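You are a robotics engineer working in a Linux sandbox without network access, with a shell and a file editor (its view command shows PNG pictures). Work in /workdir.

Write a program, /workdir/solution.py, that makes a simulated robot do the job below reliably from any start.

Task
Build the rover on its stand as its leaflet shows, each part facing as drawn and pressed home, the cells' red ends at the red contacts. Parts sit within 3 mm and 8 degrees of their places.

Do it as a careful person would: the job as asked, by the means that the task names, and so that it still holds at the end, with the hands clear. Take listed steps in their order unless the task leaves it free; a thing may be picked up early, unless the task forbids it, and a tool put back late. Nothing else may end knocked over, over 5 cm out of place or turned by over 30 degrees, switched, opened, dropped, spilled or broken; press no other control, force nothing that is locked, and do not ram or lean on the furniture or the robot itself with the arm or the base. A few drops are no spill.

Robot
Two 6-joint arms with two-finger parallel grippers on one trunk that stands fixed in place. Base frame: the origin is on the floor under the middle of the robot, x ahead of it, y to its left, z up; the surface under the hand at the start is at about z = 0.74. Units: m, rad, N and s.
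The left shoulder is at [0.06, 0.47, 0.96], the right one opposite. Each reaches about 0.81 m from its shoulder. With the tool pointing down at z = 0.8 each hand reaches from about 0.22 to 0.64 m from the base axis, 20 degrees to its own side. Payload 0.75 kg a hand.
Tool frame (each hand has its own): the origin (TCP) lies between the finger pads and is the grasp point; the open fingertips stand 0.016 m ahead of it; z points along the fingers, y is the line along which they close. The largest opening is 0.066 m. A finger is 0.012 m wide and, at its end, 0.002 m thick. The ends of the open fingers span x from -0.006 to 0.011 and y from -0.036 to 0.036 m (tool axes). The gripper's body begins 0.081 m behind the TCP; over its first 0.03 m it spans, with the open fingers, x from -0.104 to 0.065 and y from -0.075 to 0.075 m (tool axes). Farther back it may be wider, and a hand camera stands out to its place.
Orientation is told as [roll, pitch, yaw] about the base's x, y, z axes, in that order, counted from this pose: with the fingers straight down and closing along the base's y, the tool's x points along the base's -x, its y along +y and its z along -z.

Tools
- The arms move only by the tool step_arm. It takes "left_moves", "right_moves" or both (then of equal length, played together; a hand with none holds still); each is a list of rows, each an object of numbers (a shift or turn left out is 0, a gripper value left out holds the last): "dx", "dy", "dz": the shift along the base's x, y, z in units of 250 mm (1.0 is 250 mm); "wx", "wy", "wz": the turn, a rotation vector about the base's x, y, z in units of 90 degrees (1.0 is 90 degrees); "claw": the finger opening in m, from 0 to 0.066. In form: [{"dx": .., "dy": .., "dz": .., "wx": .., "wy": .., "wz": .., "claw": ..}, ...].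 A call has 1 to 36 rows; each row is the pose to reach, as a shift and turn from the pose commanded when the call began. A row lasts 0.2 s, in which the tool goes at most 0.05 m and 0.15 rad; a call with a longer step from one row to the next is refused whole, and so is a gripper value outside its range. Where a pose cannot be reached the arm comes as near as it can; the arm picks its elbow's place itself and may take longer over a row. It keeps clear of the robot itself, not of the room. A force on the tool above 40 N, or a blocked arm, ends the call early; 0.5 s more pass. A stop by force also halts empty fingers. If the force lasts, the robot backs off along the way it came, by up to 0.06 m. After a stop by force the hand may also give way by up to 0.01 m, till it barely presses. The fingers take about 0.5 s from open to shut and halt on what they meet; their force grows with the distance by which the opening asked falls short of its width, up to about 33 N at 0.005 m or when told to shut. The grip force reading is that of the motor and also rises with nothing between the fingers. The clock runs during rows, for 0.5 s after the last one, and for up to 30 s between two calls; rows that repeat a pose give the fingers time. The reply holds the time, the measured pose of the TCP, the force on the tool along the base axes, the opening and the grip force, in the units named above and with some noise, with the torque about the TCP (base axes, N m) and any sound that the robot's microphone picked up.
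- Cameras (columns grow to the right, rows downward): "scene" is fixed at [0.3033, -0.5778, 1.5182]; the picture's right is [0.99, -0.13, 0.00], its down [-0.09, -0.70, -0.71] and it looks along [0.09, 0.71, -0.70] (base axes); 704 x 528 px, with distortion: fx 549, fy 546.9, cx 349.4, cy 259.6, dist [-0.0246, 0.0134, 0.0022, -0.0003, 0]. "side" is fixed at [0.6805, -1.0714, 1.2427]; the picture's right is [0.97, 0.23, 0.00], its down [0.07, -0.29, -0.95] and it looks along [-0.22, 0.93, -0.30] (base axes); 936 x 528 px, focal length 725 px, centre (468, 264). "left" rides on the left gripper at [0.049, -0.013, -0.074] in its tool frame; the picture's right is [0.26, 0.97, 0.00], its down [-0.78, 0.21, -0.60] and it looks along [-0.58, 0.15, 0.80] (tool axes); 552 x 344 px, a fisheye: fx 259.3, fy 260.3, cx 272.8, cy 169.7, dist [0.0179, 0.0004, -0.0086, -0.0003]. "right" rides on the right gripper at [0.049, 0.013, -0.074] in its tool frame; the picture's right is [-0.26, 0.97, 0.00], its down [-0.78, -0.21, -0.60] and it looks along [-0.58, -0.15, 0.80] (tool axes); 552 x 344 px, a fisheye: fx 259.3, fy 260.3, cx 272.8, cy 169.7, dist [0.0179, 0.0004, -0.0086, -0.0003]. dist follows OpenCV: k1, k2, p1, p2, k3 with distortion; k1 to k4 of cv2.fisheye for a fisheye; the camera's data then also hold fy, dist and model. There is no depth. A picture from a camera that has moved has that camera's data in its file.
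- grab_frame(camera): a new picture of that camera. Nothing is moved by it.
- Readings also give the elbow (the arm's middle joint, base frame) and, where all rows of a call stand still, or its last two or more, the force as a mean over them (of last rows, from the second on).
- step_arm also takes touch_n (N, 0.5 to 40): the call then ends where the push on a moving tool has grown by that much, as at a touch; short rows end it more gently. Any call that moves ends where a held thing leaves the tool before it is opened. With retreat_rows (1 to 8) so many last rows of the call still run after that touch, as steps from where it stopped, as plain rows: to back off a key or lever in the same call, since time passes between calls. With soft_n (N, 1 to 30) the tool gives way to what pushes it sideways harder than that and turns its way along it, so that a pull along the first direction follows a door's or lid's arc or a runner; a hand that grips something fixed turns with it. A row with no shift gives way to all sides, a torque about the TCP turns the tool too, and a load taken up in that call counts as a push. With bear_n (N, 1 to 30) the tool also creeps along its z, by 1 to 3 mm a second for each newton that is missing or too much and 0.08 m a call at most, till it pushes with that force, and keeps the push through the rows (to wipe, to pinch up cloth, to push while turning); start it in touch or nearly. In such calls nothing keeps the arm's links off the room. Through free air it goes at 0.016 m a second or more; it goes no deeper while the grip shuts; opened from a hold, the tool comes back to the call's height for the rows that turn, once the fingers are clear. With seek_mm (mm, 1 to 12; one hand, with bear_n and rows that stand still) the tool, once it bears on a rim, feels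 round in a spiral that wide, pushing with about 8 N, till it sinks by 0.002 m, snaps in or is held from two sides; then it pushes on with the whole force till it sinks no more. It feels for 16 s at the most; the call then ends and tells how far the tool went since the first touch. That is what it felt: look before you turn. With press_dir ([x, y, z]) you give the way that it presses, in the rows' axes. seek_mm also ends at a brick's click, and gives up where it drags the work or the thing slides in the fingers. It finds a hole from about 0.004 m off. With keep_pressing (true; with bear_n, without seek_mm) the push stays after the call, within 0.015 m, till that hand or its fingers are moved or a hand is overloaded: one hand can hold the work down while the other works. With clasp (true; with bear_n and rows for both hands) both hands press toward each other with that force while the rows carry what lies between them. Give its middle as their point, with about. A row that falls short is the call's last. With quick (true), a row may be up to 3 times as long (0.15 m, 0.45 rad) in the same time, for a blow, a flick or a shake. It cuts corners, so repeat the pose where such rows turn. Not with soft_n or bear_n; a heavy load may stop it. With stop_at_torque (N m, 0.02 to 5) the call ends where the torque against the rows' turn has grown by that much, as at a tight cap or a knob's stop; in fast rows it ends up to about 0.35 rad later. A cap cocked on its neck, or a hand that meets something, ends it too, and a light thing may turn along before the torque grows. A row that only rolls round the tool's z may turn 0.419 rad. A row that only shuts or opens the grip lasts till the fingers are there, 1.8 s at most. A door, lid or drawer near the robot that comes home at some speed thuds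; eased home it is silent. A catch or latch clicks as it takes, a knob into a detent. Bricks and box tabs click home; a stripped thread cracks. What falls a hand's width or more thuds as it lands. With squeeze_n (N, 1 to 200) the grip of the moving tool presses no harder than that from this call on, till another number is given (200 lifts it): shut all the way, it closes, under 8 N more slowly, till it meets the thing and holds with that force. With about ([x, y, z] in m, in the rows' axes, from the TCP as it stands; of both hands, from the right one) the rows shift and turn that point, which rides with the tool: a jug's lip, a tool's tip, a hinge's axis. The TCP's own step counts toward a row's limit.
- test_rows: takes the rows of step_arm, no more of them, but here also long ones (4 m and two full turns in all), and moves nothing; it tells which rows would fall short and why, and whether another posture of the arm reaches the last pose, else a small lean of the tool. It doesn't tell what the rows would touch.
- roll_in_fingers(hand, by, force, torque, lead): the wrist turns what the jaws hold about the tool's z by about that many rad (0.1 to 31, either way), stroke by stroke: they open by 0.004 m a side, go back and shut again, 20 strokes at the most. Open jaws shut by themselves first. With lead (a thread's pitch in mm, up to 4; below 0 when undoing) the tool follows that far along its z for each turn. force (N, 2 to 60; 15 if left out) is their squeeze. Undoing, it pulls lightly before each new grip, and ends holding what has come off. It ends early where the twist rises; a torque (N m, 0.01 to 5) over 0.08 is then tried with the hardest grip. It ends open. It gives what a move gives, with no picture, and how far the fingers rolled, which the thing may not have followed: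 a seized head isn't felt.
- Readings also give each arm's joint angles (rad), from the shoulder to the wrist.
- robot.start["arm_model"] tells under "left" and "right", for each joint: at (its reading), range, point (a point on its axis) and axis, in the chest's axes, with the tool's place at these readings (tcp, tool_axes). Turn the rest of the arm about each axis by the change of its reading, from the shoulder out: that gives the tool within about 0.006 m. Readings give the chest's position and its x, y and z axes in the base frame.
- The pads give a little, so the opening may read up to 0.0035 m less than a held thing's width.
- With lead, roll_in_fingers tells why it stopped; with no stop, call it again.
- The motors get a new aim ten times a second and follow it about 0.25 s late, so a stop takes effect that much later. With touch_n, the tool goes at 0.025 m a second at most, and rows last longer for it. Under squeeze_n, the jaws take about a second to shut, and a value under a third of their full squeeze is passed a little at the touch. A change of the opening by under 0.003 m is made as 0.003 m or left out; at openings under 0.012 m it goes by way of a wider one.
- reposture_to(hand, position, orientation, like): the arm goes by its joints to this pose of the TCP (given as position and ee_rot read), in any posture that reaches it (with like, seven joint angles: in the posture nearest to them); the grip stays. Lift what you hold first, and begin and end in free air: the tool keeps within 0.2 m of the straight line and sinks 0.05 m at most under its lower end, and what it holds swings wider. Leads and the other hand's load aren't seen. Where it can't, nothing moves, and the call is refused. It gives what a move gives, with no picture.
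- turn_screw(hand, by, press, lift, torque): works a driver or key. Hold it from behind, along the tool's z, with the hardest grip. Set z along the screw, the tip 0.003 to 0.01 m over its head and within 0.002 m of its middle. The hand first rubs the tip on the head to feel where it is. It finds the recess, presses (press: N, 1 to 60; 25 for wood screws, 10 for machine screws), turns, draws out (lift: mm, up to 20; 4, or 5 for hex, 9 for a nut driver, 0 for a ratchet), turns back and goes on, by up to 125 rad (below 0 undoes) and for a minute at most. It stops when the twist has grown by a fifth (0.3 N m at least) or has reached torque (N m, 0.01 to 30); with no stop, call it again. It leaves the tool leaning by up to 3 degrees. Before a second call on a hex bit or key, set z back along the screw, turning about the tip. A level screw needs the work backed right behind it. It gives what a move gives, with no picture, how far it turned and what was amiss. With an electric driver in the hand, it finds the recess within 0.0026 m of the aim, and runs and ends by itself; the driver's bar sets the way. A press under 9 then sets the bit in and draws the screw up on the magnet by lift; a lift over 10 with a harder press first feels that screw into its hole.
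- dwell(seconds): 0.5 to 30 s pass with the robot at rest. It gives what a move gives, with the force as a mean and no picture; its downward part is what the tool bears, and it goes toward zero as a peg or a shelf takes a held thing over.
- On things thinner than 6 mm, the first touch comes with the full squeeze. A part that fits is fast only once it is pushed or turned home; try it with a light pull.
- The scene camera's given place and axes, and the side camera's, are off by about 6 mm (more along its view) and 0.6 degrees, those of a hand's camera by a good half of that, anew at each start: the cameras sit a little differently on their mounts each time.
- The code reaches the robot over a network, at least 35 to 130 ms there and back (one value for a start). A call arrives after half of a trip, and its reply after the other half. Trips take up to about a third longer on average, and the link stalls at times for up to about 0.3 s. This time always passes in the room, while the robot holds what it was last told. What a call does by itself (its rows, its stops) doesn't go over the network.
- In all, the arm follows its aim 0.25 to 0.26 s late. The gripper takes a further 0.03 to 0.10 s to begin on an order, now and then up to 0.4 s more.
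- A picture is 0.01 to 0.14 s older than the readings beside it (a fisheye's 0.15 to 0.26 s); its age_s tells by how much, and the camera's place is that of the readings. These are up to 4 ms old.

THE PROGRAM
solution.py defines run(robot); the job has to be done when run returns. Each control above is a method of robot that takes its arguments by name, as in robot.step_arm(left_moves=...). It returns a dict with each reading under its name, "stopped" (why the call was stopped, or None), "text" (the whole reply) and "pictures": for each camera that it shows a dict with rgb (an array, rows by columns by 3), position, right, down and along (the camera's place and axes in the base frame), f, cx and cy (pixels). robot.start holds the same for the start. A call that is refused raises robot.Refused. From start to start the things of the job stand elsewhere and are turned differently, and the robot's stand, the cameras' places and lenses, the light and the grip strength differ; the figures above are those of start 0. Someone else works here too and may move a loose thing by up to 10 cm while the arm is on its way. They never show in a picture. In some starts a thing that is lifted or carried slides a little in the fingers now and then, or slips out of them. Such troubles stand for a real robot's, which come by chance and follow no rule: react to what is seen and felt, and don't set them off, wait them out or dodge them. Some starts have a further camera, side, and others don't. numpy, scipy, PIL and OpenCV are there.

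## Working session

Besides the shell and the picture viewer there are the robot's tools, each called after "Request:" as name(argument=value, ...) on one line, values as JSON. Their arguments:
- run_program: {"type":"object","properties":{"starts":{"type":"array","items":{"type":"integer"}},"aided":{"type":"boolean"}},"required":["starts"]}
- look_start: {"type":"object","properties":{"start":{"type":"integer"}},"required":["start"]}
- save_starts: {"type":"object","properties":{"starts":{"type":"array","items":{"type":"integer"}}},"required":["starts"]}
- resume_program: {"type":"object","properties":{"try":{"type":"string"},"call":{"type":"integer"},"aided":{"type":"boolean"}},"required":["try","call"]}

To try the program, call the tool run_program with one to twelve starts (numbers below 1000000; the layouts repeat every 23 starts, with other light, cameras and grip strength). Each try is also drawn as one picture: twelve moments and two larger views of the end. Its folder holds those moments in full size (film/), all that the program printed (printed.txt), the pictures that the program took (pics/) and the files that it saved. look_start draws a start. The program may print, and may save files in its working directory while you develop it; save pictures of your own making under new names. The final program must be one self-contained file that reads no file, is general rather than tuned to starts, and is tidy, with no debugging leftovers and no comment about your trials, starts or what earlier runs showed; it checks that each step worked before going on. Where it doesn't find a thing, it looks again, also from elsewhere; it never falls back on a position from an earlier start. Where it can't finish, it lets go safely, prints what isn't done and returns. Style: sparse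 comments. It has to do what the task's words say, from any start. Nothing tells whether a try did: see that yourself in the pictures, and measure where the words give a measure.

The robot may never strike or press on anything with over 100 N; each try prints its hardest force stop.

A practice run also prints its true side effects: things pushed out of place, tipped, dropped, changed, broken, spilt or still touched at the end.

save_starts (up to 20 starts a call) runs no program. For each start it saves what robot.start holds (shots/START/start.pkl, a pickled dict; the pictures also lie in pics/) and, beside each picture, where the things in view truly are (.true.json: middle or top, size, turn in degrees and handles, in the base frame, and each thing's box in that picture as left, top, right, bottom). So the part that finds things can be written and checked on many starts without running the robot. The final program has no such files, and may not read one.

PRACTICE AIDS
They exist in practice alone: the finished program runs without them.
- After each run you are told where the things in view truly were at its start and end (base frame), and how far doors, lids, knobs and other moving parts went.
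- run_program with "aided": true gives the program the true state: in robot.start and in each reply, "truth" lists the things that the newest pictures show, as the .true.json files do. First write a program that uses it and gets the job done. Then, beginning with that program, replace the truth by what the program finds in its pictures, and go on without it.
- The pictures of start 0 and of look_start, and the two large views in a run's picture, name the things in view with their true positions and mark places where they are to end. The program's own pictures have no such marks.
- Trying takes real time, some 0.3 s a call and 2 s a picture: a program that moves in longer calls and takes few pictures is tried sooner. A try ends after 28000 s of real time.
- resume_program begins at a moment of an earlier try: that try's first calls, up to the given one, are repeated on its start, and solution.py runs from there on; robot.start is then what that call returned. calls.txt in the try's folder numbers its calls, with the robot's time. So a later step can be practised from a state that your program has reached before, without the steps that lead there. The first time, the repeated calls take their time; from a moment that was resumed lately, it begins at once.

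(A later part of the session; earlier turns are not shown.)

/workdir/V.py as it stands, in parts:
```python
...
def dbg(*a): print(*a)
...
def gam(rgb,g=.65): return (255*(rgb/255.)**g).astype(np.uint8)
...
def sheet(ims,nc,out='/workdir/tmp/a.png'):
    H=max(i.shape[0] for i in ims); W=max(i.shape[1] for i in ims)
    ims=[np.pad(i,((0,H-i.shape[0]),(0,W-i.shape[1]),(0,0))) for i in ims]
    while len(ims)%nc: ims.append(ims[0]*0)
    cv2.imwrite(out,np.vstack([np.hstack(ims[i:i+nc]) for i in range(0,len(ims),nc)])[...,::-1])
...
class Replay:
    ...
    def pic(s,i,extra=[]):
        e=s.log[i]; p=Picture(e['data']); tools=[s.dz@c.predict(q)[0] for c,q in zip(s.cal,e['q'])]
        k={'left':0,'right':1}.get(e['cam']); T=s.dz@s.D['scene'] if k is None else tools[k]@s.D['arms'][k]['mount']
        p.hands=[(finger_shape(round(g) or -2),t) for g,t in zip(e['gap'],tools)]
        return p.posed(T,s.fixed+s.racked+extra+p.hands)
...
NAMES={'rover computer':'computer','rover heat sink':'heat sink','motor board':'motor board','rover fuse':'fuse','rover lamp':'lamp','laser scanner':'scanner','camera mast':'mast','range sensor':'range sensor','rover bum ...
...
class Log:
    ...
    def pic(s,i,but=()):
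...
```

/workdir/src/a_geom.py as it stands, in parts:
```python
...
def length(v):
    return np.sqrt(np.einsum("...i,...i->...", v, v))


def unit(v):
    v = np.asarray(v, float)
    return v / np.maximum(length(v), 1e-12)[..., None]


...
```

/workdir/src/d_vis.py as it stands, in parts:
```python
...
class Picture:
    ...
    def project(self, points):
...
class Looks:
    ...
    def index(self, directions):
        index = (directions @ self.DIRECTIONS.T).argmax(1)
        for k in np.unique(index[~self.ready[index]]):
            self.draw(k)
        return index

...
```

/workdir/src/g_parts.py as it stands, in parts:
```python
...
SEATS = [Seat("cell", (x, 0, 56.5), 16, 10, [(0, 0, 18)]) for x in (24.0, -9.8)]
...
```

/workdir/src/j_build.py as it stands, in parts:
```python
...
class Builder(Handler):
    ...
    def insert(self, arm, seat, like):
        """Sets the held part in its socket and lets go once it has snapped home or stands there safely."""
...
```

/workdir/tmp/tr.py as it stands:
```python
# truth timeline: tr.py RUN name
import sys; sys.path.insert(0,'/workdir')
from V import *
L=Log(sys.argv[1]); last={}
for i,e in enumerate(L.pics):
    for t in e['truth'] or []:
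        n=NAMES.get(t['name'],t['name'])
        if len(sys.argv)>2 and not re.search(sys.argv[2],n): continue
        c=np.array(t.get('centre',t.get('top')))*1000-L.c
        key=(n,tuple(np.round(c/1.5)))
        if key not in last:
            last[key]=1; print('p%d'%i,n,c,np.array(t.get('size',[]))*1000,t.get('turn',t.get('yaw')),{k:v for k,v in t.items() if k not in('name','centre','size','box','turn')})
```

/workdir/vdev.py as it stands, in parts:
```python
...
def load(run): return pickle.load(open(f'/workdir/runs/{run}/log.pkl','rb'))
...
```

View /workdir/runs/016_start1/film.png

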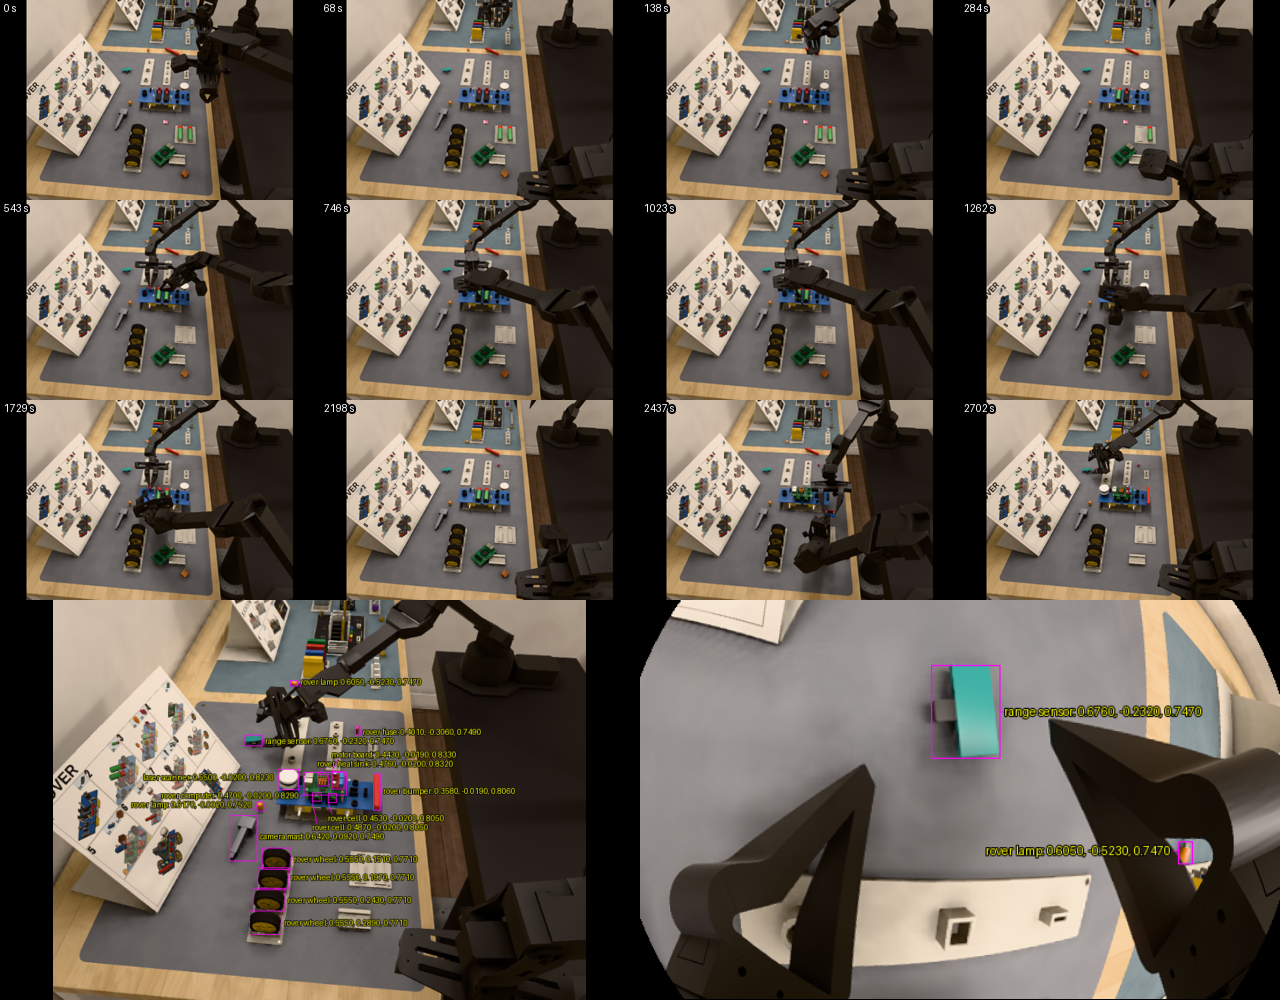

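```bash
cd /workdir && for r in 016_start5 016_start11 016_start3 016_start12 016_start17 016_start22 016_start14; do echo == $r; sed -E 's/np\.float64\(([0-9.]{1,4})[0-9e-]*\)/\1/g; s/ +/ /g' runs/$r/dbg.txt | awk '/pick fuse/{p=1} /examine lamp/{if(p)exit} p' | grep -E "pick|peck|feel|press|unsnap|after|~|!" | cut -c1-110 | head -34; done
```

```text
== 016_start5
 214 c134 p41 pick fuse right cost 11.7 (0, 0) 20.0 [ 1. -0. 0.] [-3.6 0. 10. ] sunk 0.4 
 283 c175 p49 peck fuse 0
 290 c181 p49 feel [0.6 0. 5.6] push 3.8 [-1.7 2.5 4.4]
 294 c183 p49 feel [ 0.3 -0.2 3.7] push 9.8 [ 0. -1.7 10.4]
 294 c183 p49 press [0. 0. 0.] push 9.8 [ 0. -1.7 10.4] 0
 295 c184 p49 press [-0. -0.1 -0.2] push 9.7 [-1.7 1.6 10.3] 0
 295 c185 p49 ~ None heard: snap
 296 c185 p49 press [ 0. 0.2 -3.6] push 13.3 [ 1. -1.3 13.9] 1
 303 c193 p52 after fuse True 2 0.61 [-0.2 1. -0.8] 2.0 w [5.3 5. ]
== 016_start11
 236 c142 p47 pick fuse right cost 18.6 (0, 0) 19.0 [-1. 0. 0.3] [3.5 0. 9.1] sunk 0.9 
 287 c171 p52 pick fuse left cost 12.5 (0, 0) 20.0 [-1. 0. 0.] [ 3.6 -4. 10. ] sunk 0.3 
 324 c199 p57 pick fuse left cost 10.9 (0, 0) 20.0 [ 1. -0. 0.] [-3.6 0. 10. ] sunk 0.7 
 379 c238 p65 peck fuse 0
 388 c247 p65 feel [1.1 1.5 6.6] push 6.2 [0.3 1.1 8.2]
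 392 c249 p65 feel [0.9 1.1 6.1] push 9.5 [-3.1 -3. 11.5]
 398 c253 p65 feel [1.4 1.1 6. ] push 3.8 [-2.8 -3.5 5.8]
 402 c257 p67 unsnapped fuse [ 1.7 0.6 4.7 -0.8 4.6 -0.2]
 409 c262 p69 peck fuse 1
 417 c269 p69 feel [ 0.5 -1.5 6.2] push 3.7 [-1.1 -2.3 4.3]
 422 c272 p69 feel [0.3 0.1 5.5] push 5.7 [-2.8 -3.2 6.3]
 426 c274 p69 feel [1. 0.5 5.3] push 5.0 [ 0.6 -0.6 5.6]
 431 c278 p71 unsnapped fuse [ 2.6 0.3 3.9 0.1 1.4 -0.9]
 439 c286 p75 peck fuse 2
 447 c293 p75 feel [0.2 0.8 5.8] push 8.6 [-4.1 -2.7 9.9]
 451 c295 p75 feel [0.7 0.7 5.5] push 6.3 [-2.5 -3.2 7.6]
 456 c298 p75 feel [0.8 0.3 4.1] push 7.3 [-2.3 -1.1 8.6]
 456 c298 p75 press [0. 0. 0.] push 7.3 [-2.3 -1.1 8.6] 0
 456 c299 p75 ~ None heard: snap
 457 c299 p75 press [-0.4 -0.8 -4.5] push 10.6 [-1.5 -2.3 11.9] 1
 462 c306 p78 after fuse True 2 0.84 [ 0.6 -0.1 -0.5] 0.7 w [4.9 6.1]
== 016_start3
 208 c128 p39 pick fuse right cost 17.9 (0, 0) 19.0 [-1. 0. 0.] [ 3.6 0. 13.5] sunk -0.3 
 259 c158 p44 pick fuse left cost 11.0 (0, 0) 20.0 [-1. 0. 0.] [ 3.6 -0. 10. ] sunk 0.6 
 320 c199 p54 peck fuse 0
 329 c207 p54 feel [0.8 0.8 5.9] push 4.0 [-1. -1.2 4.9]
 334 c210 p54 feel [0.9 0.9 4.7] push 5.9 [-0.1 0.2 6.8]
 338 c212 p54 feel [0.6 1.1 4. ] push 8.3 [-1.7 -0.8 9.2]
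 338 c212 p54 press [0. 0. 0.] push 8.3 [-1.7 -0.8 9.2] 0
 338 c213 p54 ~ None heard: snap
 339 c213 p54 press [-0. -0.5 -4. ] push 10.9 [ 0.7 0. 11.8] 1
 344 c220 p57 after fuse True 2 0.95 [ 0.5 0.3 -0.7] 0.5 w [6.6 5.7]
== 016_start12
 228 c137 p41 pick fuse left cost 21.8 (24, 0) 19.0 [ 1. -0. 0.] [-3.6 0. 17. ] sunk 0.7 
 279 c174 p46 pick fuse right cost 11.2 (0, 0) 20.0 [-1. 0. 0.] [ 3.6 -0. 10. ] sunk 0.7 
 301 c193 p47 ~ stopped in row 1 (right hand): the force on the tool passed its limit at 40 N (the readings ar
 349 c220 p54 peck fuse 0
 358 c228 p54 feel [1.2 0.6 5.2] push 5.1 [-0.3 1.9 5.8]
 362 c230 p54 feel [ 1.6 -0.7 4.7] push 6.5 [-0.7 1.2 7.2]
 366 c232 p54 feel [ 1.5 -1.3 4. ] push 8.8 [-4. 4.3 9.5]
 366 c232 p54 press [0. 0. 0.] push 8.8 [-4. 4.3 9.5] 0
 368 c233 p54 press [-0.1 0.2 -1.8] push 11.6 [-1.1 1.1 12.3] 0
 368 c234 p54 ~ None heard: snap
 369 c234 p54 press [-0.5 0.3 -4.7] push 15.4 [ 1.1 -1.4 16.1] 1
 376 c242 p57 after fuse True 2 1.02 [ 1. -0.2 -0.6] 1.2 w [5.3 5.7]
== 016_start17
 268 c164 p50 pick fuse left cost 12.3 (0, 0) 19.0 [-1. 0. 0.3] [3.5 0. 9.1] sunk 0.2 
 337 c203 p55 pick fuse right cost 11.0 (0, 0) 20.0 [-1. 0. 0.] [ 3.6 -0. 10. ] sunk 0.4 
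 391 c239 p63 peck fuse 0
 396 c243 p63 feel [0.8 0.3 5.4] push 3.7 [-1.8 4.2 5.3]
 400 c245 p63 feel [ 0.6 -0.5 5.5] push 4.3 [ 0.4 -0.4 5.9]
 405 c248 p63 feel [ 0.7 -1.5 5.8] push 4.7 [ 1.2 -3.4 6.3]
 407 c252 p65 unsnapped fuse [-0.1 -1. 5.7 0.6 6.2 0.2]
 415 c257 p67 peck fuse 1
 426 c267 p67 feel [ 0.6 -0.5 5.2] push 4.7 [-3.8 5.6 5.9]
 430 c269 p67 feel [ 1. -1. 5.] push 6.7 [-5. 4.5 7.9]
 434 c271 p67 feel [ 1. -1.4 4.6] push 6.5 [-2.7 3.8 7.7]
 439 c276 p69 unsnapped fuse [-0.1 -2.4 6.7 0.8 4.8 -0.5]
 446 c281 p71 peck fuse 2
 458 c292 p71 feel [ 0.4 -1.1 6.6] push 3.8 [-2. 0.5 4.8]
 462 c294 p71 feel [ 0.3 -0.9 6.1] push 7.6 [ 0.4 -0.5 8.6]
 466 c296 p71 feel [ 0.9 -0.1 4.7] push 6.1 [-1.7 0.7 7.1]
 470 c300 p73 unsnapped fuse [-0.8 -0. 4.6 0. 5.3 -0.3]
 474 c305 p76 after fuse False 2 0.77 [-1.1 0.3 4.7] 4.8 w [3.2 6.3]
 498 c318 p79 press [0. 0. 0.] push 6.3 [ 1.3 -0.9 6.8] 0
 500 c319 p79 press [ 1.1 -1.9 -1.2] push 10.9 [ 5.2 2.1 11.4] 0
 501 c320 p79 press [ 2.4 -3.1 -2.1] push 13.5 [-0.8 -3.4 14. ] 0
 502 c321 p79 press [ 2.8 -3.6 -2.2] push 18.8 [ 2.6 1. 19.3] 0
 503 c322 p79 press [ 3.3 -4.3 -2.6] push 21.9 [ 0.6 -1. 22.4] 0
 510 c328 p80 pressed home fuse False 3.8
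 522 c334 p83 !! the fuse isn't where it was seen
 542 c344 p88 !! the fuse can't be reached
 551 c348 p90 !! the fuse can't be reached
 561 c352 p92 pick fuse right cost 24.4 (24, 0) 19.0 [-0.9 0. 0.5] [ 2.1 -0. 8.8] sunk -0.2 
 630 c391 p100 peck fuse 0
 638 c398 p100 feel [ 0.3 -0.2 6.1] push 3.6 [-2.7 1.1 3.6]
 642 c400 p100 feel [ 0.4 -0.1 5.7] push 5.3 [-2.5 2.2 5.3]
 646 c402 p100 feel [ 0.5 -1.3 5.1] push 6.8 [-4.9 4.3 6.8]
 649 c406 p102 unsnapped fuse [ 0.2 -1.9 5.7 -1.5 -0.2 -0.1]
 655 c411 p104 peck fuse 1
== 016_start22
 225 c137 p39 pick fuse right cost 17.9 (0, 0) 19.0 [-1. 0. 0.] [ 3.6 0. 13.5] sunk 2.1 
 274 c166 p44 pick fuse left cost 10.9 (0, 0) 20.0 [-1. 0. 0.] [ 3.6 -0. 10. ] sunk 0.7 
 334 c208 p54 peck fuse 0
 340 c213 p54 feel [1. 0.4 5.7] push 6.6 [2.5 3.9 6.9]
 345 c216 p54 feel [ 0.7 -0.7 6.1] push 4.6 [-2.7 -3.7 4.9]
 349 c218 p54 feel [1.9 0.9 5.7] push 11.8 [-3.1 -1.6 12.1]
 356 c223 p56 unsnapped fuse [ 2.9 1.5 5.9 -0.4 0.1 0.2]
 365 c228 p58 peck fuse 1
 374 c236 p58 feel [0.6 0.8 5.8] push 6.4 [-4.5 -3.6 7.3]
 378 c238 p58 feel [1.9 0.7 5.6] push 10.9 [-3.7 -2.2 11.8]
 382 c240 p58 feel [ 2.5 -0. 5. ] push 11.6 [-1.8 -1.8 12.5]
 388 c244 p60 unsnapped fuse [ 3.2 0.4 5.5 -0.8 1.8 -0.7]
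 399 c252 p64 peck fuse 2
 406 c258 p64 feel [0.5 1. 6.4] push 3.9 [-2.9 -3.2 5. ]
 410 c260 p64 feel [0.9 0.8 6.1] push 6.7 [-1.9 -0.5 7.8]
 414 c262 p64 feel [2. 0.6 5.7] push 6.3 [ 1.1 -0.3 7.4]
 420 c266 p66 unsnapped fuse [ 3.2 -0.1 5.2 -0.6 0.4 -0.1]
 422 c267 p66 !! the fuse doesn't go in
 436 c278 p72 peck fuse 0
 445 c286 p72 feel [0.7 1.3 6.5] push 7.7 [0.1 0.6 7.4]
 448 c288 p72 feel [0.8 0.7 5.7] push 5.2 [-1.3 -1.6 4.9]
 452 c290 p72 feel [ 0.6 -0.3 5.4] push 6.9 [-1.4 -0.9 6.6]
 457 c295 p74 unsnapped fuse [ 3.8 2.1 8.2 -0.1 -1.3 -0.3]
 462 c300 p76 peck fuse 1
 473 c310 p76 feel [0.4 1.7 6.9] push 5.6 [-3.9 -2.9 6.5]
 477 c312 p76 feel [0.2 0.7 5.8] push 5.9 [-2.6 -1.1 6.8]
 481 c314 p76 feel [0.5 0.5 5.4] push 7.0 [-3.2 -2.3 7.9]
 486 c318 p78 unsnapped fuse [1.7 1.2 5.2 0.7 6.8 0.3]
 503 c329 p84 peck fuse 2
 513 c338 p84 feel [0.6 1. 5.9] push 7.6 [-3.6 -1.1 8.8]
 517 c340 p84 feel [0.6 0.7 5.8] push 4.5 [-1.3 0. 5.7]
 521 c342 p84 feel [ 0.7 -0.5 4.5] push 4.4 [-2.5 -2.1 5.6]
 524 c346 p86 unsnapped fuse [-0.3 -1.6 4.5 1.4 10.3 0.2]
 526 c347 p86 !! the fuse doesn't go in
== 016_start14
 320 c173 p59 pick fuse right cost 19.9 (0, 0) 19.0 [-0.7 0. 0.7] [ 2.5 -0. 7.5] sunk 1.1 
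 379 c204 p64 pick fuse left cost 10.4 (0, 0) 20.0 [-1. 0. 0.] [ 3.6 -0. 10. ] sunk 0.7 
 437 c242 p72 peck fuse 0
 448 c251 p72 feel [0.4 0.7 6.1] push 4.7 [ 0.4 -0.1 5.8]
 452 c253 p72 feel [0.6 1. 5.7] push 10.0 [-2.6 -1.2 11.1]
 456 c255 p72 feel [0.6 0.8 5.4] push 9.2 [-3.6 -1.4 10.3]
 460 c260 p74 unsnapped fuse [1. 1.5 5.7 0.2 2.9 0.8]
 470 c268 p78 peck fuse 1
 479 c276 p78 feel [0.8 0.3 5.4] push 3.7 [-1.2 -3.3 3.9]
 483 c278 p78 feel [1.1 0.9 5.1] push 9.6 [-5.4 -3.3 9.8]
 488 c280 p78 feel [1.8 0.9 5.2] push 7.3 [-2.7 -3. 7.5]
 493 c285 p80 unsnapped fuse [ 3.5 2.4 6.9 -0.3 1.5 -0.6]
 500 c290 p82 peck fuse 2
 508 c297 p82 feel [0.3 0.8 5.6] push 5.7 [-4.2 -5.2 6.9]
 512 c299 p82 feel [1. 0.9 5.4] push 11.9 [-4. -3.4 13.1]
 516 c301 p82 feel [1.6 0.8 5.2] push 6.4 [-6.6 -5.5 7.6]
 522 c306 p84 unsnapped fuse [ 3.9 5. 9.3 1.3 1.8 -0. ]
 524 c307 p84 !! the fuse doesn't go in
 535 c315 p88 peck fuse 0
 541 c320 p88 feel [0.7 1.7 6.5] push 6.7 [-3. -0.6 6.8]
 545 c322 p88 feel [1. 1.3 6. ] push 8.6 [-0.9 -0.1 8.7]
 549 c324 p88 feel [ 0.6 -0.5 5.6] push 4.5 [-3.1 -2.7 4.6]
 557 c330 p90 unsnapped fuse [6. 3.2 9.5 0.5 0.5 0.4]
 567 c338 p94 peck fuse 1
 582 c351 p94 feel [0.5 1.2 6.2] push 4.8 [-6.1 -6.4 6.2]
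 586 c353 p94 feel [0.9 1.1 6.1] push 11.1 [-6. -3.2 12.5]
 590 c355 p94 feel [1.3 1. 5.7] push 6.2 [-4.1 -3. 7.6]
 596 c360 p96 unsnapped fuse [ 1.7 1.8 6.3 -0.1 1.3 1.2]
 606 c368 p100 peck fuse 2
 614 c374 p100 feel [0.9 1.2 6.4] push 6.7 [-4. -2.1 6.9]
 618 c376 p100 feel [1.1 0.8 6.1] push 8.0 [-2.5 -0.9 8.2]
 622 c378 p100 feel [0.9 0.5 5.6] push 9.1 [-3.3 -2.9 9.3]
 627 c382 p102 unsnapped fuse [ 2.6 0.5 5.2 -0.7 -0.9 -0.2]
 630 c383 p102 !! the fuse doesn't go in
```

```bash
cd /workdir && python tmp/tr.py 016_start1 lamp | head; sed -E 's/np\.float64\(([0-9.]{1,4})[0-9e-]*\)/\1/g; s/ +/ /g' runs/016_start1/dbg.txt | awk '$1>400 && $1<620' | cut -c1-130
```

```text
p0 lamp [155.  19.  12.] [14. 14. 24.] 134.0 {'yaw': 134.0, 'tilt': 0, 'foot_top_z': [0.74, 0.764]}
p0 lamp [ 122. -406.   12.] [14. 14. 24.] -130.0 {'yaw': -130.0, 'tilt': 0, 'foot_top_z': [0.74, 0.764]}
p18 lamp [ 143. -502.    7.] [14. 14. 24.] -101.0 {'yaw': -101.0, 'tilt': 90, 'foot_top_z': [0.738, 0.756]}
 402 c231 p65 eyes 205.46884988186696 79.13135017935532
 402 c233 p67 watch fuse 0.67 gap 17.7 [ 0.9 0.6 -2.7 -1.2 -2.9 1.6] 
 404 c236 p69 watch fuse 0.68 gap 17.7 [ 0.4 -0.3 0. 2. 1.9 -1.7] 
 407 c239 p71 watch fuse 0.63 gap 17.7 [-0.2 -0. -0. 1.8 -1.1 0.6] 
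 407 c239 p71 peck fuse 0
 418 c249 p71 feel [0.4 2.1 6.9] push 8.2 [-2.1 -0.5 8.4]
 423 c252 p71 feel [0.4 0.9 6.2] push 6.1 [-0.1 0. 6.3]
 427 c254 p71 feel [0.3 0.4 5.6] push 7.8 [-1.6 -1.6 8. ]
 433 c256 p71 eyes 266.58185037859175 39.0982887770613
 433 c258 p73 watch fuse 0.66 gap 17.7 [ 0.6 -1.9 0.6 -0.1 4.5 0.7] 
 433 c258 p73 unsnapped fuse [ 0.1 -1.5 4.7 0.5 4.4 -0.4]
 438 c263 p76 after fuse False 2 1.20 [0.7 0.2 5. ] 2.0 w [3.9 6.8]
 450 c268 p78 examine fuse [1. 0.9 0.7] [0.61] (1.24, 0.04)
 450 c268 p78 perched fuse 4.1 6.3 0
 460 c271 p79 touch right [ 63.6 -28.8 80.4] [ 0.1 0.3 -0.9] cost 0.3
 466 c276 p79 press [0. 0. 0.] push 6.2 [3.1 2.6 6. ] 0
 467 c277 p79 press [-0.4 0.5 -0.2] push 8.4 [-0.3 0.8 8.2] 0
 468 c278 p79 press [-0.7 0.1 -1.9] push 14.1 [-1.7 -0.6 13.9] 0
 469 c279 p79 press [-0.5 0.1 -2.1] push 19.0 [ 0.9 0.3 18.8] 0
 470 c280 p79 press [-0.3 -0. -2.2] push 23.7 [ 3.5 3. 23.5] 0
 472 c281 p79 press [-0.3 -0. -2.3] push 25.5 [-1.1 -0.4 25.3] 0
 473 c282 p79 press [-0.2 -0.4 -2.6] push 29.0 [-1.6 -0.9 28.8] 0
 474 c283 p79 press [-0.5 -0.4 -2.6] push 25.1 [-2.8 -2.1 24.9] 0
 475 c284 p79 press [-0.6 -0.4 -2.7] push 27.9 [-3.4 -2.9 27.7] 0
 477 c285 p79 press [-0.5 -0.5 -2.8] push 30.9 [-1.9 -2.1 30.7] 0
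 483 c290 p79 eased [-0.3 2.5 -1.5] push 1.7 [3.7 3.9 1.5]
 485 c292 p80 slid -0.9
 485 c292 p80 pressed home fuse False 4.0
 491 c296 p82 examine fuse [0.7 0.7 0.7] [0.57] (2.37, 0.38)
 491 c296 p82 pick fuse right cost 1.8 (0, 0) 5.0 [-0. -0.7 -0.7] [ 0. 0. 17.] sunk 0.0 
 510 c307 p83 closed fuse [-0.4 -0.4] gap 4.0 of 5.0 32.3
 512 c309 p84 grip fuse 0.67 gap 4.0 [-0.3 0. 0.3 -0.2 0.2 -0.3] 
 512 c309 p84 next fuse right [('insert', 0.9)]
 514 c311 p85 grip fuse 0.70 gap 4.0 [-0.6 0. -0.1 -0.3 -3.3 -0.3] 
 520 c313 p85 eyes 165.70582339973495 76.2091004397437
 520 c315 p87 watch fuse 0.69 gap 4.0 [ 0.7 -0.7 -2.2 1.4 -1.6 1.3] 
 522 c318 p89 watch fuse 0.71 gap 4.0 [-0.4 -0.3 1.2 -0.8 0.9 1.2] 
 522 c318 p89 peck fuse 0
 528 c323 p89 feel [0.1 1.3 5.7] push 3.6 [ 1.1 -0.8 3.8]
 533 c325 p89 feel [0.1 1.2 5. ] push 8.0 [1.4 0.3 8.2]
 537 c327 p89 feel [-0.2 -0.2 4.5] push 7.1 [-0.1 0. 7.3]
 546 c330 p89 eyes 204.75774560493187 60.91767200625964
 546 c332 p91 watch fuse 0.42 gap 4.0 [ 0.2 0.6 -0. -0.1 0.2 -1.3] 
 546 c332 p91 unsnapped fuse [ 0.4 1.2 5.6 0.7 -1.1 0.6]
 558 c336 p91 eyes 163.82444697507802 75.82929611533596
 558 c338 p93 watch fuse 0.72 gap 4.0 [ 0.1 0.6 -1.1 -0.7 -1.4 -1.5] 
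 558 c338 p93 peck fuse 1
 566 c345 p93 feel [0.5 0.3 6.2] push 6.1 [-3.6 -4.2 7. ]
 570 c347 p93 feel [1. 0.8 5.8] push 9.2 [-3.5 -3.1 10.1]
 574 c349 p93 feel [ 0.7 -0.3 5.6] push 8.8 [-4. -2.9 9.7]
 579 c352 p93 eyes 164.11614945886322 89.71990970589522
 579 c354 p95 watch fuse 0.62 gap 4.0 [-0.5 -0.5 1.1 0.5 0.9 1.4] 
 579 c354 p95 unsnapped fuse [ 1.3 3.5 7. 1.5 0.9 -0.7]
 586 c357 p95 eyes 164.14765982424584 80.86555256345322
 586 c359 p97 watch fuse 0.77 gap 4.0 [ 0.3 0.4 -0.9 -1.4 -0.4 -0.9] 
 586 c359 p97 peck fuse 2
 596 c367 p97 feel [0.5 0.3 5.5] push 5.3 [ 1.1 -0.1 6.3]
 600 c369 p97 feel [0.6 0.3 5.6] push 5.6 [-3.6 -1.1 6.6]
 604 c371 p97 feel [0.7 0.4 5.5] push 8.9 [-3.1 -5.2 9.9]
 614 c375 p97 eyes 166.3271974700921 71.80545013794797
 614 c377 p99 watch fuse 0.61 gap 4.0 [-0. 0.2 0.7 0.3 1. -0.9] 
 614 c377 p99 unsnapped fuse [ 2.7 3. 8.7 2.1 -0.4 0.5]
 616 c378 p99 !! the fuse doesn't go in
 616 c379 p100 grip fuse 0.69 gap 4.0 [-0.3 -0.2 0.3 0.4 -0.5 0.4] 
 616 c379 p100 next fuse right [('insert', 4.1)]
```

```bash
cd /workdir && cat tmp/tr.py; sed -n 80,110p V.py; python - <<'E'
import pickle
D=pickle.load(open('runs/016_start22/log.pkl','rb'))
t=D['pics'][56]['truth']
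print(type(t)); 
for x in t: 
    if 'fuse' in x['name'] or 'chassis' in x['name'] or 'stand' in x['name']: print(x)
print([x['name'] for x in t])
E
```

```text
# truth timeline: tr.py RUN name
import sys; sys.path.insert(0,'/workdir')
from V import *
L=Log(sys.argv[1]); last={}
for i,e in enumerate(L.pics):
    for t in e['truth'] or []:
        n=NAMES.get(t['name'],t['name'])
        if len(sys.argv)>2 and not re.search(sys.argv[2],n): continue
        c=np.array(t.get('centre',t.get('top')))*1000-L.c
        key=(n,tuple(np.round(c/1.5)))
        if key not in last:
            last[key]=1; print('p%d'%i,n,c,np.array(t.get('size',[]))*1000,t.get('turn',t.get('yaw')),{k:v for k,v in t.items() if k not in('name','centre','size','box','turn')})
        p.hands=[(finger_shape(round(g) or -2),t) for g,t in zip(e['gap'],e['tool'])]
        bodies=[(CHASSIS,e.get('rover',pose()))]+STATION[1:]+list(zip((LEAFLET,LEAFLET_FOOT),e['easel']))+p.hands
        for n,T,h,grip,seated in e['parts']:
            if n in but and not seated: continue
            if h: bodies.append((KINDS[n].shape,e['tool'][h=='right']@grip))
            elif T is not None: bodies.append((KINDS[n].shape,T))
        return p.posed(e['scene'] if k is None else e['tool'][k]@e['mount'][k],bodies)
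def motors(side): return Chain(side,(60,-470*side,960))
def reply_pose(r,h): return pose(np.array(r[h+'_position'])*1000,Rotation.from_euler('xyz',r[h+'_ee_rot']).as_matrix()@TOOL_DOWN)
ROW=np.array([250,250,250,np.pi/2,np.pi/2,np.pi/2])
def row_step(w): return np.array([w.get(a,0) for a in ('dx','dy','dz','wx','wy','wz')])*ROW
def bench_from(run, i, cls=None):
    """The bench as it was believed to be at picture i of a run."""
    L=Log(run); e=L.pics[i]
    b=(cls or Builder)(FakeRobot(L.n%23),[Part(x.name) for x in SEATS]); b.margin=20; b.easel=list(zip((LEAFLET,LEAFLET_FOOT),e['easel'])); b.rover=e['rover']; b.scene_camera=e['scene']
    for k,(a,d) in enumerate(zip(b.arms,L.D['arms'])):
        a.chain=Chain(2*k-1,d['shoulder'],d['heading']); c=a.calibration=Calibration(a.chain); S=d['sightings']; c.add(*S[0]); c.sightings=list(S[:-1]); c.add(*S[-1]); c.add(*c.sightings.pop()); a.mount=d['mount']
        T=a.motors.forward(e['q'][k]); b.link.reply[a.name+'_position']=T[:3,3]/1000; b.link.reply[a.name+'_ee_rot']=Rotation.from_matrix(T[:3,:3]@TOOL_DOWN).as_euler('xyz'); b.link.reply[a.name+'_finger_gap']=e['gap'][k]/1000
        a.aim=a.q-a.sag(a.q)
    a=b.arms[0]; R=rot(-a.chain.heading*EZ); origin=pose(a.motors.shoulder-R@a.chain.shoulder,R)
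    b.walls.append((Shape([box("blind", (PEDESTAL[0] - 300, 0), (300, 620), (600, PEDESTAL[1]))], 100), inv(origin)))
    for p,s,(n,T,h,grip,seated) in zip(b.parts,SEATS,e['parts']):
        p.T,p.grip,p.seat=T,grip,s if seated else None
        if h: p.holder=b.arms[h=='right']; p.holder.load=p; p.width=p.holder.gap+1; p.likeness=1
    return L,b
def survey_pictures(run):
    """The bench at the first identification and the pictures taken until then, posed by the final calibration."""
    n=int(re.search(r'p(\d+) identify',open(f'/workdir/runs/{run}/dbg.txt').read()).group(1)); L,b=bench_from(run,n); P=[]
    for i,e in enumerate(L.pics[:n+1]):
        p=Picture(dict(e['data'],rgb=cv2.imdecode(e['jpg'],1))); k={'left':0,'right':1}.get(e['cam']); tools=[a.calibration.predict(q)[0] for a,q in zip(b.arms,e['q'])]
        p.hands=[x for g,t in zip(e['gap'],tools) for x in ((finger_shape(round(g) or -2),t),(PALM,t))]
<class 'list'>
{'name': 'rover fuse', 'centre': [0.529, -0.047, 0.813], 'size': [0.019, 0.005, 0.02], 'yaw': -88.0, 'tilt': 7, 'foot_top_z': [0.803, 0.823]}
['rover wheel', 'rover wheel', 'rover wheel', 'rover wheel', 'rover cell', 'rover cell', 'rover computer', 'rover heat sink', 'motor board', 'rover fuse', 'rover lamp', 'rover lamp', 'laser scanner', 'camera mast', 'range sensor', 'rover bumper']
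```

```bash
cd /workdir && cat > tmp/q4.py <<'E'
# true pose at stalls: q4.py name RUN...
import sys; sys.path.insert(0,'/workdir')
from V import *
name=sys.argv[1]
for run in sys.argv[2:]:
    try: L=Log(run)
    except Exception as e: continue
    print('==',run, L.c)
    lines=open(f'runs/{run}/dbg.txt').read().splitlines(); feel=''
    for l in lines:
        if 'feel' in l: feel=l[l.index('feel'):]
        m=re.search(r'p(\d+) (unsnapped|after) '+name+'(.*)',l)
        if m:
            T=[t for t in L.pics[int(m.group(1))]['truth'] if NAMES.get(t['name'])==name]
            seat=min([s for s in SEATS if s.name==name],key=lambda s:0)
            T=min(T,key=lambda t:min(length(np.array(t['centre'])*1000-L.c-s.T[:3,3]) for s in SEATS if s.name==name)) if T else None
            if T: print(m.group(2)[:3],np.array(T['centre'])*1000-L.c,T['yaw'],T['tilt'],np.array(T['foot_top_z'])*1000-740,'|',re.sub(' +',' ',m.group(3))[:44],'|',re.sub(' +',' ',feel)[5:36])
E
python tmp/q4.py fuse 016_start1 016_start22 016_start17 016_start11 016_start5 016_start3 016_start12| cut -c1-150 | awk 'NR<16 || NR>50'
```

```text
== 016_start1 [462. -21. 740.]
uns [ 66. -28.  71.] -88.0 4 [60. 81.] |  [ 0.1 -1.5 4.7 0.5 4.4 -0.4] | [0.3 0.4 5.6] push 7.8 [-1.6 -1
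aft [ 66. -28.  71.] -88.0 4 [60. 81.] |  False 2 1.20 [0.7 0.2 5. ] 2.0 w [3.9 6.8] | [0.3 0.4 5.6] push 7.8 [-1.6 -1
uns [ 65. -27.  72.] -89.0 3 [62. 82.] |  [ 0.4 1.2 5.6 0.7 -1.1 0.6] | [-0.2 -0.2 4.5] push 7.1 [-0.1 
uns [ 67. -24.  74.] -90.0 4 [63. 84.] |  [ 1.3 3.5 7. 1.5 0.9 -0.7] | [ 0.7 -0.3 5.6] push 8.8 [-4. -
uns [ 68. -25.  75.] -90.0 4 [65. 86.] |  [ 2.7 3. 8.7 2.1 -0.4 0.5] | [0.7 0.4 5.5] push 8.9 [-3.1 -5
uns [ 67. -25.  74.] -90.0 2 [64. 84.] |  [ 2.2 1.8 8. -0.5 -0.4 0.3] | [1.4 1. 4.3] push 10.5 [-3.8 -5
uns [ 64. -25.  73.] -91.0 3 [63. 83.] |  [-0.5 2.6 6.9 -0.4 -0.2 0.4] | [ 0.2 -0.7 4.8] push 6.7 [-3.4 
uns [ 66. -27.  72.] -91.0 3 [62. 82.] |  [ 0.5 0.5 5.7 -0.5 1.2 -0.1] | [1.4 0.8 5. ] push 8.2 [-6.6 -5
uns [ 65. -25.  72.] -91.0 3 [62. 83.] |  [ 1. 1.8 6. 1. -0.4 -0.3] | [ 0.8 -0.2 5.1] push 8.6 [-2.8 
uns [ 65. -25.  73.] -91.0 3 [62. 83.] |  [-0.7 2.2 7.3 0.7 1.3 -0.6] | [ 1.1 -0.1 5.3] push 6.9 [-5. -
uns [ 66. -26.  73.] -92.0 3 [62. 83.] |  [0.6 1.5 5.8 0.7 1.9 0.4] | [1.5 1.3 5.6] push 7.6 [-2.4 -2
uns [ 68. -26.  74.] -91.0 3 [64. 85.] |  [ 3.2 2.1 7.9 1.3 -0.7 -0.5] | [ 0.8 -0.6 4.7] push 6.5 [-2.2 
uns [ 65. -27.  72.] -91.0 3 [61. 82.] |  [0.3 0.2 5.5 1.2 0.6 0.1] | [-0.1 -0.9 5. ] push 6.2 [-2.6 
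uns [ 65. -25.  72.] -91.0 4 [62. 83.] |  [0.5 1.2 6.8 1.1 1.3 0.1] | [ 0.8 -0.4 5.7] push 7.1 [-3.1 
uns [ 67. -26.  73.] -88.0 10 [62. 83.] |  [ 3.1 1.2 5.4 -0.2 7.6 -0.7] | [ 1.1 -0.2 5.5] push 4.1 [-2.5 
uns [ 66. -27.  72.] -90.0 4 [62. 82.] |  [ 1.5 0.3 5.8 -0.1 1. -0.7] | [1. 0.1 5.6] push 6.5 [-2.1 -2.
uns [ 65. -24.  73.] -87.0 1 [63. 83.] |  [ 2.1 1.5 6.7 0.1 -5.7 -1.2] | [0.5 0.4 5.6] push 4.7 [0.1 0. 
uns [ 66. -26.  72.] -89.0 3 [62. 83.] |  [ 1.1 -0. 6.7 -0.1 0.7 0.6] | [ 1.1 -0.4 7.2] push 5.6 [-2.3 
aft [ 66. -27.  66.] -89.0 1 [56. 76.] |  True 2 0.85 [-0.5 0.1 -0. ] 2.8 w [5.9 5.8] | [1.4 0.5 3.7] push 9.3 [-5.9 -6
== 016_start17 [462.  29. 740.]
uns [ 66. -29.  72.] -91.0 5 [62. 82.] |  [-0.1 -1. 5.7 0.6 6.2 0.2] | [ 0.7 -1.5 5.8] push 4.7 [ 1.2 
uns [ 67. -31.  73.] -92.0 1 [63. 83.] |  [-0.1 -2.4 6.7 0.8 4.8 -0.5] | [ 1. -1.4 4.6] push 6.5 [-2.7 3
uns [ 66. -29.  70.] -92.0 1 [61. 80.] |  [-0.8 -0. 4.6 0. 5.3 -0.3] | [ 0.9 -0.1 4.7] push 6.1 [-1.7 
aft [ 66. -28.  70.] -92.0 3 [60. 81.] |  False 2 0.77 [-1.1 0.3 4.7] 4.8 w [3.2 6.3] | [ 0.9 -0.1 4.7] push 6.1 [-1.7 
uns [ 66. -29.  72.] 90.0 2 [62. 82.] |  [ 0.2 -1.9 5.7 -1.5 -0.2 -0.1] | [ 0.5 -1.3 5.1] push 6.8 [-4.9 
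uns [ 66. -29.  71.] 89.0 2 [61. 81.] |  [ 0.4 -0.3 5.3 4. -0.5 -0.3] | [ 0.5 -1.3 5.8] push 3.8 [-4.7 
aft [ 65. -28.  66.] 90.0 0 [56. 76.] |  True 2 0.86 [-0.2 0. -0.5] 1.1 w [4.5 7.2] | [ 0.4 -1.2 3.2] push 10.6 [-1.8
== 016_start11 [462. -21. 740.]
uns [ 66. -27.  72.] -88.0 3 [62. 82.] |  [ 1.7 0.6 4.7 -0.8 4.6 -0.2] | [1.4 1.1 6. ] push 3.8 [-2.8 -3
uns [ 65. -27.  72.] -88.0 1 [62. 81.] |  [ 2.6 0.3 3.9 0.1 1.4 -0.9] | [1. 0.5 5.3] push 5.0 [ 0.6 -0.
aft [ 65. -28.  66.] -88.0 0 [56. 76.] |  True 2 0.84 [ 0.6 -0.1 -0.5] 0.7 w [4.9 6.1 | [0.8 0.3 4.1] push 7.3 [-2.3 -1
== 016_start5 [462.  29. 740.]
aft [ 65. -28.  66.] -89.0 0 [56. 76.] |  True 2 0.61 [-0.2 1. -0.8] 2.0 w [5.3 5. ] | [ 0.3 -0.2 3.7] push 9.8 [ 0. -
== 016_start3 [462. -21. 740.]
aft [ 65. -28.  66.] -89.0 1 [56. 76.] |  True 2 0.95 [ 0.5 0.3 -0.7] 0.5 w [6.6 5.7] | [0.6 1.1 4. ] push 8.3 [-1.7 -0
== 016_start12 [462. 129. 740.]
aft [ 65. -28.  66.] -91.0 1 [56. 76.] |  True 2 1.02 [ 1. -0.2 -0.6] 1.2 w [5.3 5.7] | [ 1.5 -1.3 4. ] push 8.8 [-4. 4
```

```bash
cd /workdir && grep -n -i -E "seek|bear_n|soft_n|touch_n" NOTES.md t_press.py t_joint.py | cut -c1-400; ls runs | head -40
```

```text
t_press.py:24:            link.step(**arm.rows(np.eye(4), [np.eye(4)] * 12, 0), bear_n=n, soft_n=2, press_dir=[0, 0, -1]); log("soft%d" % n)
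003_start1
004_start0
005_start0
006_start4
007_start4
008_start19
008_start6
008_start8
009_start4
010_start0
010_start13
010_start20
010_start4
011_start0
011_start13
012_start13
013_start13
014_start0
014_start13
014_start20
014_start4
014_start6
014_start9
015_start20
016_start1
016_start10
016_start11
016_start12
016_start14
016_start17
016_start2
016_start22
016_start3
016_start5
016_start7
016_start9
```

```bash
cd /workdir && awk '$1>555 && $1<615' runs/016_start1/steps.txt | sed -E 's/ +/ /g' | cut -c1-170
```

```text
 558 c338 right left 15.6 aside [1. 1.8 0. ] turn [ 1.5 1.4 -0.7] push 0.0 F [-1.8 -0.4 0. ] lag [ -0.3 15.6 -11.8 -2.9 0.3 6.3]
 560 c339 right left 12.2 aside [ 1.7 -0.3 0. ] turn [ 0.8 0.7 -0.5] push 0.0 F [-3. -1.4 0.6] lag [ -4. 18.9 -14.1 7. 2.6 -3.1]
 561 c340 right left 8.3 aside [-0.9 0.5 0. ] turn [ 0.3 0.3 -0.3] push 0.0 F [-2.8 -1.3 0.9] lag [-1.6 15.5 -7.1 8.7 -2.2 -4.3]
 562 c341 right left 7.5 aside [-0. 0.9 0. ] turn [-0.2 -0.4 0.1] push 1.1 F [-2.4 -1.5 2. ] lag [ 1.6 14.2 2.2 -1.7 -5.4 -1.8]
 563 c342 right left 6.7 aside [-0.1 0.8 0. ] turn [ 0. -0.2 0.1] push 1.3 F [-0.8 -0.5 2.2] lag [ 1.9 14.4 1.7 1.8 -4.7 -5.7]
 564 c343 right left 6.6 aside [-0.1 0.5 0. ] turn [-0.1 -0.2 -0. ] push 1.7 F [-3.2 -2.9 2.6] lag [ 3.4 16.7 3.2 2.9 -10.3 -8.8]
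 565 c344 right left 6.6 aside [-0.3 0. 0. ] turn [-0.2 0. -0. ] push 3.0 F [-1.1 -1.1 3.9] lag [ 4.1 19.5 2.9 0.7 -11.7 -6.5]
 566 c345 right left 6.2 aside [-0.5 -0.3 0. ] turn [-0.3 0. 0.1] push 6.1 F [-3.6 -4.2 7. ] lag [ 4.4 21.5 3. -2.1 -12. -6.6]
 569 c346 right left 5.8 aside [-1.1 -0.8 0. ] turn [-0.4 0.1 0.2] push 8.9 F [-3. -4.4 9.8] lag [ 4.4 19.3 4.9 -5.3 -10.1 -4.5]
 570 c347 right left 5.8 aside [-1. -0.8 0. ] turn [-0.5 0. 0.3] push 9.2 F [-3.5 -3.1 10.1] lag [ 5. 21.2 5.4 -11.8 -9.4 -4.3]
 573 c348 right left 5.6 aside [-0.3 0.7 0. ] turn [-0.5 0.1 -0.2] push 7.8 F [-4.3 -3.4 8.7] lag [ 7.8 21.5 3.8 -11.2 -16.7 4.3]
 574 c349 right left 5.6 aside [-0.7 0.3 0. ] turn [-0.4 0.2 -0. ] push 8.8 F [-4. -2.9 9.7] lag [ 9.2 24.2 4.2 -12.7 -18.8 5.4]
 586 c359 right left 17.6 aside [-0.3 1.3 0. ] turn [0.5 1.4 0.3] push 0.8 F [ 3.5 2.3 -0.9] lag [ 2.8 -17.9 10.8 1.6 -9.3 -5. ]
 588 c360 right left 13.9 aside [ 0.6 -0.3 0. ] turn [0.4 0.5 0.1] push 0.0 F [-4.7 -2.4 0.3] lag [-3.1 12.7 -3.7 8.5 2. -7.2]
 590 c361 right left 10.1 aside [ 0.4 -0.2 0. ] turn [ 0.2 0.4 -0. ] push 0.0 F [-3.3 -1.6 1. ] lag [-4.1 14.3 -7.4 9.2 4.3 -4.9]
 591 c362 right left 9.7 aside [ 0.5 -0.9 0. ] turn [-0.2 0. -0.3] push -0.6 F [-1.4 -0.6 0.4] lag [-3.8 13.3 -1.5 7.5 -4.3 -5.5]
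 592 c363 right left 10.2 aside [-0.5 -1. 0. ] turn [-0.2 0.3 -0.3] push 0.1 F [-0.7 -0.1 1.1] lag [-4.3 16.2 0.1 6. -4.5 -2.4]
 593 c364 right left 7.5 aside [-0.6 -0.2 0. ] turn [-0.2 0. -0.1] push 0.6 F [-0.3 -0.2 1.6] lag [-3. 12.4 9.7 4. -7.3 -1.8]
 594 c365 right left 6.3 aside [-0.6 -0. 0. ] turn [-0.2 -0.2 0.2] push 2.7 F [-0.9 -1.6 3.7] lag [-2. 12.2 11.8 2.6 -9. -7.7]
 595 c366 right left 5.5 aside [-0.6 -0.3 0. ] turn [-0.3 -0.2 0.4] push 4.9 F [-0.7 -0.6 5.9] lag [ 1.2 14.3 9.5 -3.1 -6.4 -8.3]
 596 c367 right left 5.5 aside [-0.5 -0.3 0. ] turn [-0.5 0.2 0.1] push 5.3 F [ 1.1 -0.1 6.3] lag [ 2.6 17.4 7.2 -9.7 -8.4 0.3]
 599 c368 right left 5.4 aside [-0.6 -0.3 0. ] turn [-0.5 0. 0.5] push 7.2 F [-2.5 -3. 8.2] lag [ 1.9 19.8 2.1 -12.2 -2.1 -3.7]
 600 c369 right left 5.6 aside [-0.6 -0.3 0. ] turn [-0.2 0.1 0.3] push 5.6 F [-3.6 -1.1 6.6] lag [ 1.5 25.1 -8.2 -11.3 4. -1.3]
 603 c370 right left 5.6 aside [-0.5 -0.4 0. ] turn [-0.2 0. -0.3] push 6.0 F [-3.3 -4. 7. ] lag [ 2.9 18.4 5.6 -5.3 -10.4 -2.4]
 604 c371 right left 5.5 aside [-0.7 -0.4 0. ] turn [-0.3 -0.1 -0.2] push 8.9 F [-3.1 -5.2 9.9] lag [ 4.2 17.9 11.2 0. -16.1 -5.1]
```

```bash
cd /workdir; cat > tmp/q5.py <<'E'
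import sys; sys.path.insert(0,'/workdir')
from V import *
X=np.array([63.6,-28.8,63.4]); found=[]
for run in ['016_start1','016_start22','016_start17','016_start11','016_start5','016_start3','016_start12','016_start7','016_start9']:
    L=Log(run)
    for i,e in enumerate(L.pics):
        k={'left':0,'right':1}.get(e['cam'])
        if k is None or any(n=='fuse' and s for n,T,h,g,s in e['parts']): continue
        C=e['tool'][k]@e['mount'][k]; d=X-C[:3,3]
        if unit(d)@C[:3,2]>0.75 and length(d)<160: found.append((length(d)*(1.5+0.5*unit(d)[2]),run,i,e))
found.sort(key=lambda f:f[0]); ims=[]; seen={}
for d,run,i,e in found:
    seen[run]=seen.get(run,0)+1
    if seen[run]>2: continue
    p=Log(run).pic(i); c=p.project(X)[0]; r=16*p.focal[0]/length(X-p.T[:3,3]); k=300/(2*r)
    M=np.array([[k,0,150-k*c[0]],[0,k,150-k*c[1]]]); im=cv2.warpAffine(gam(p.rgb,.4),M,(300,300),flags=cv2.INTER_CUBIC)
    cv2.putText(im,f'{run[9:]} p{i} {d:.0f}',(3,14),0,.45,(255,255,0),1); ims.append(im)
    if len(ims)==12: break
sheet(ims,4)
E
OMP_NUM_THREADS=1 python tmp/q5.py
```

```text
(no output)
```

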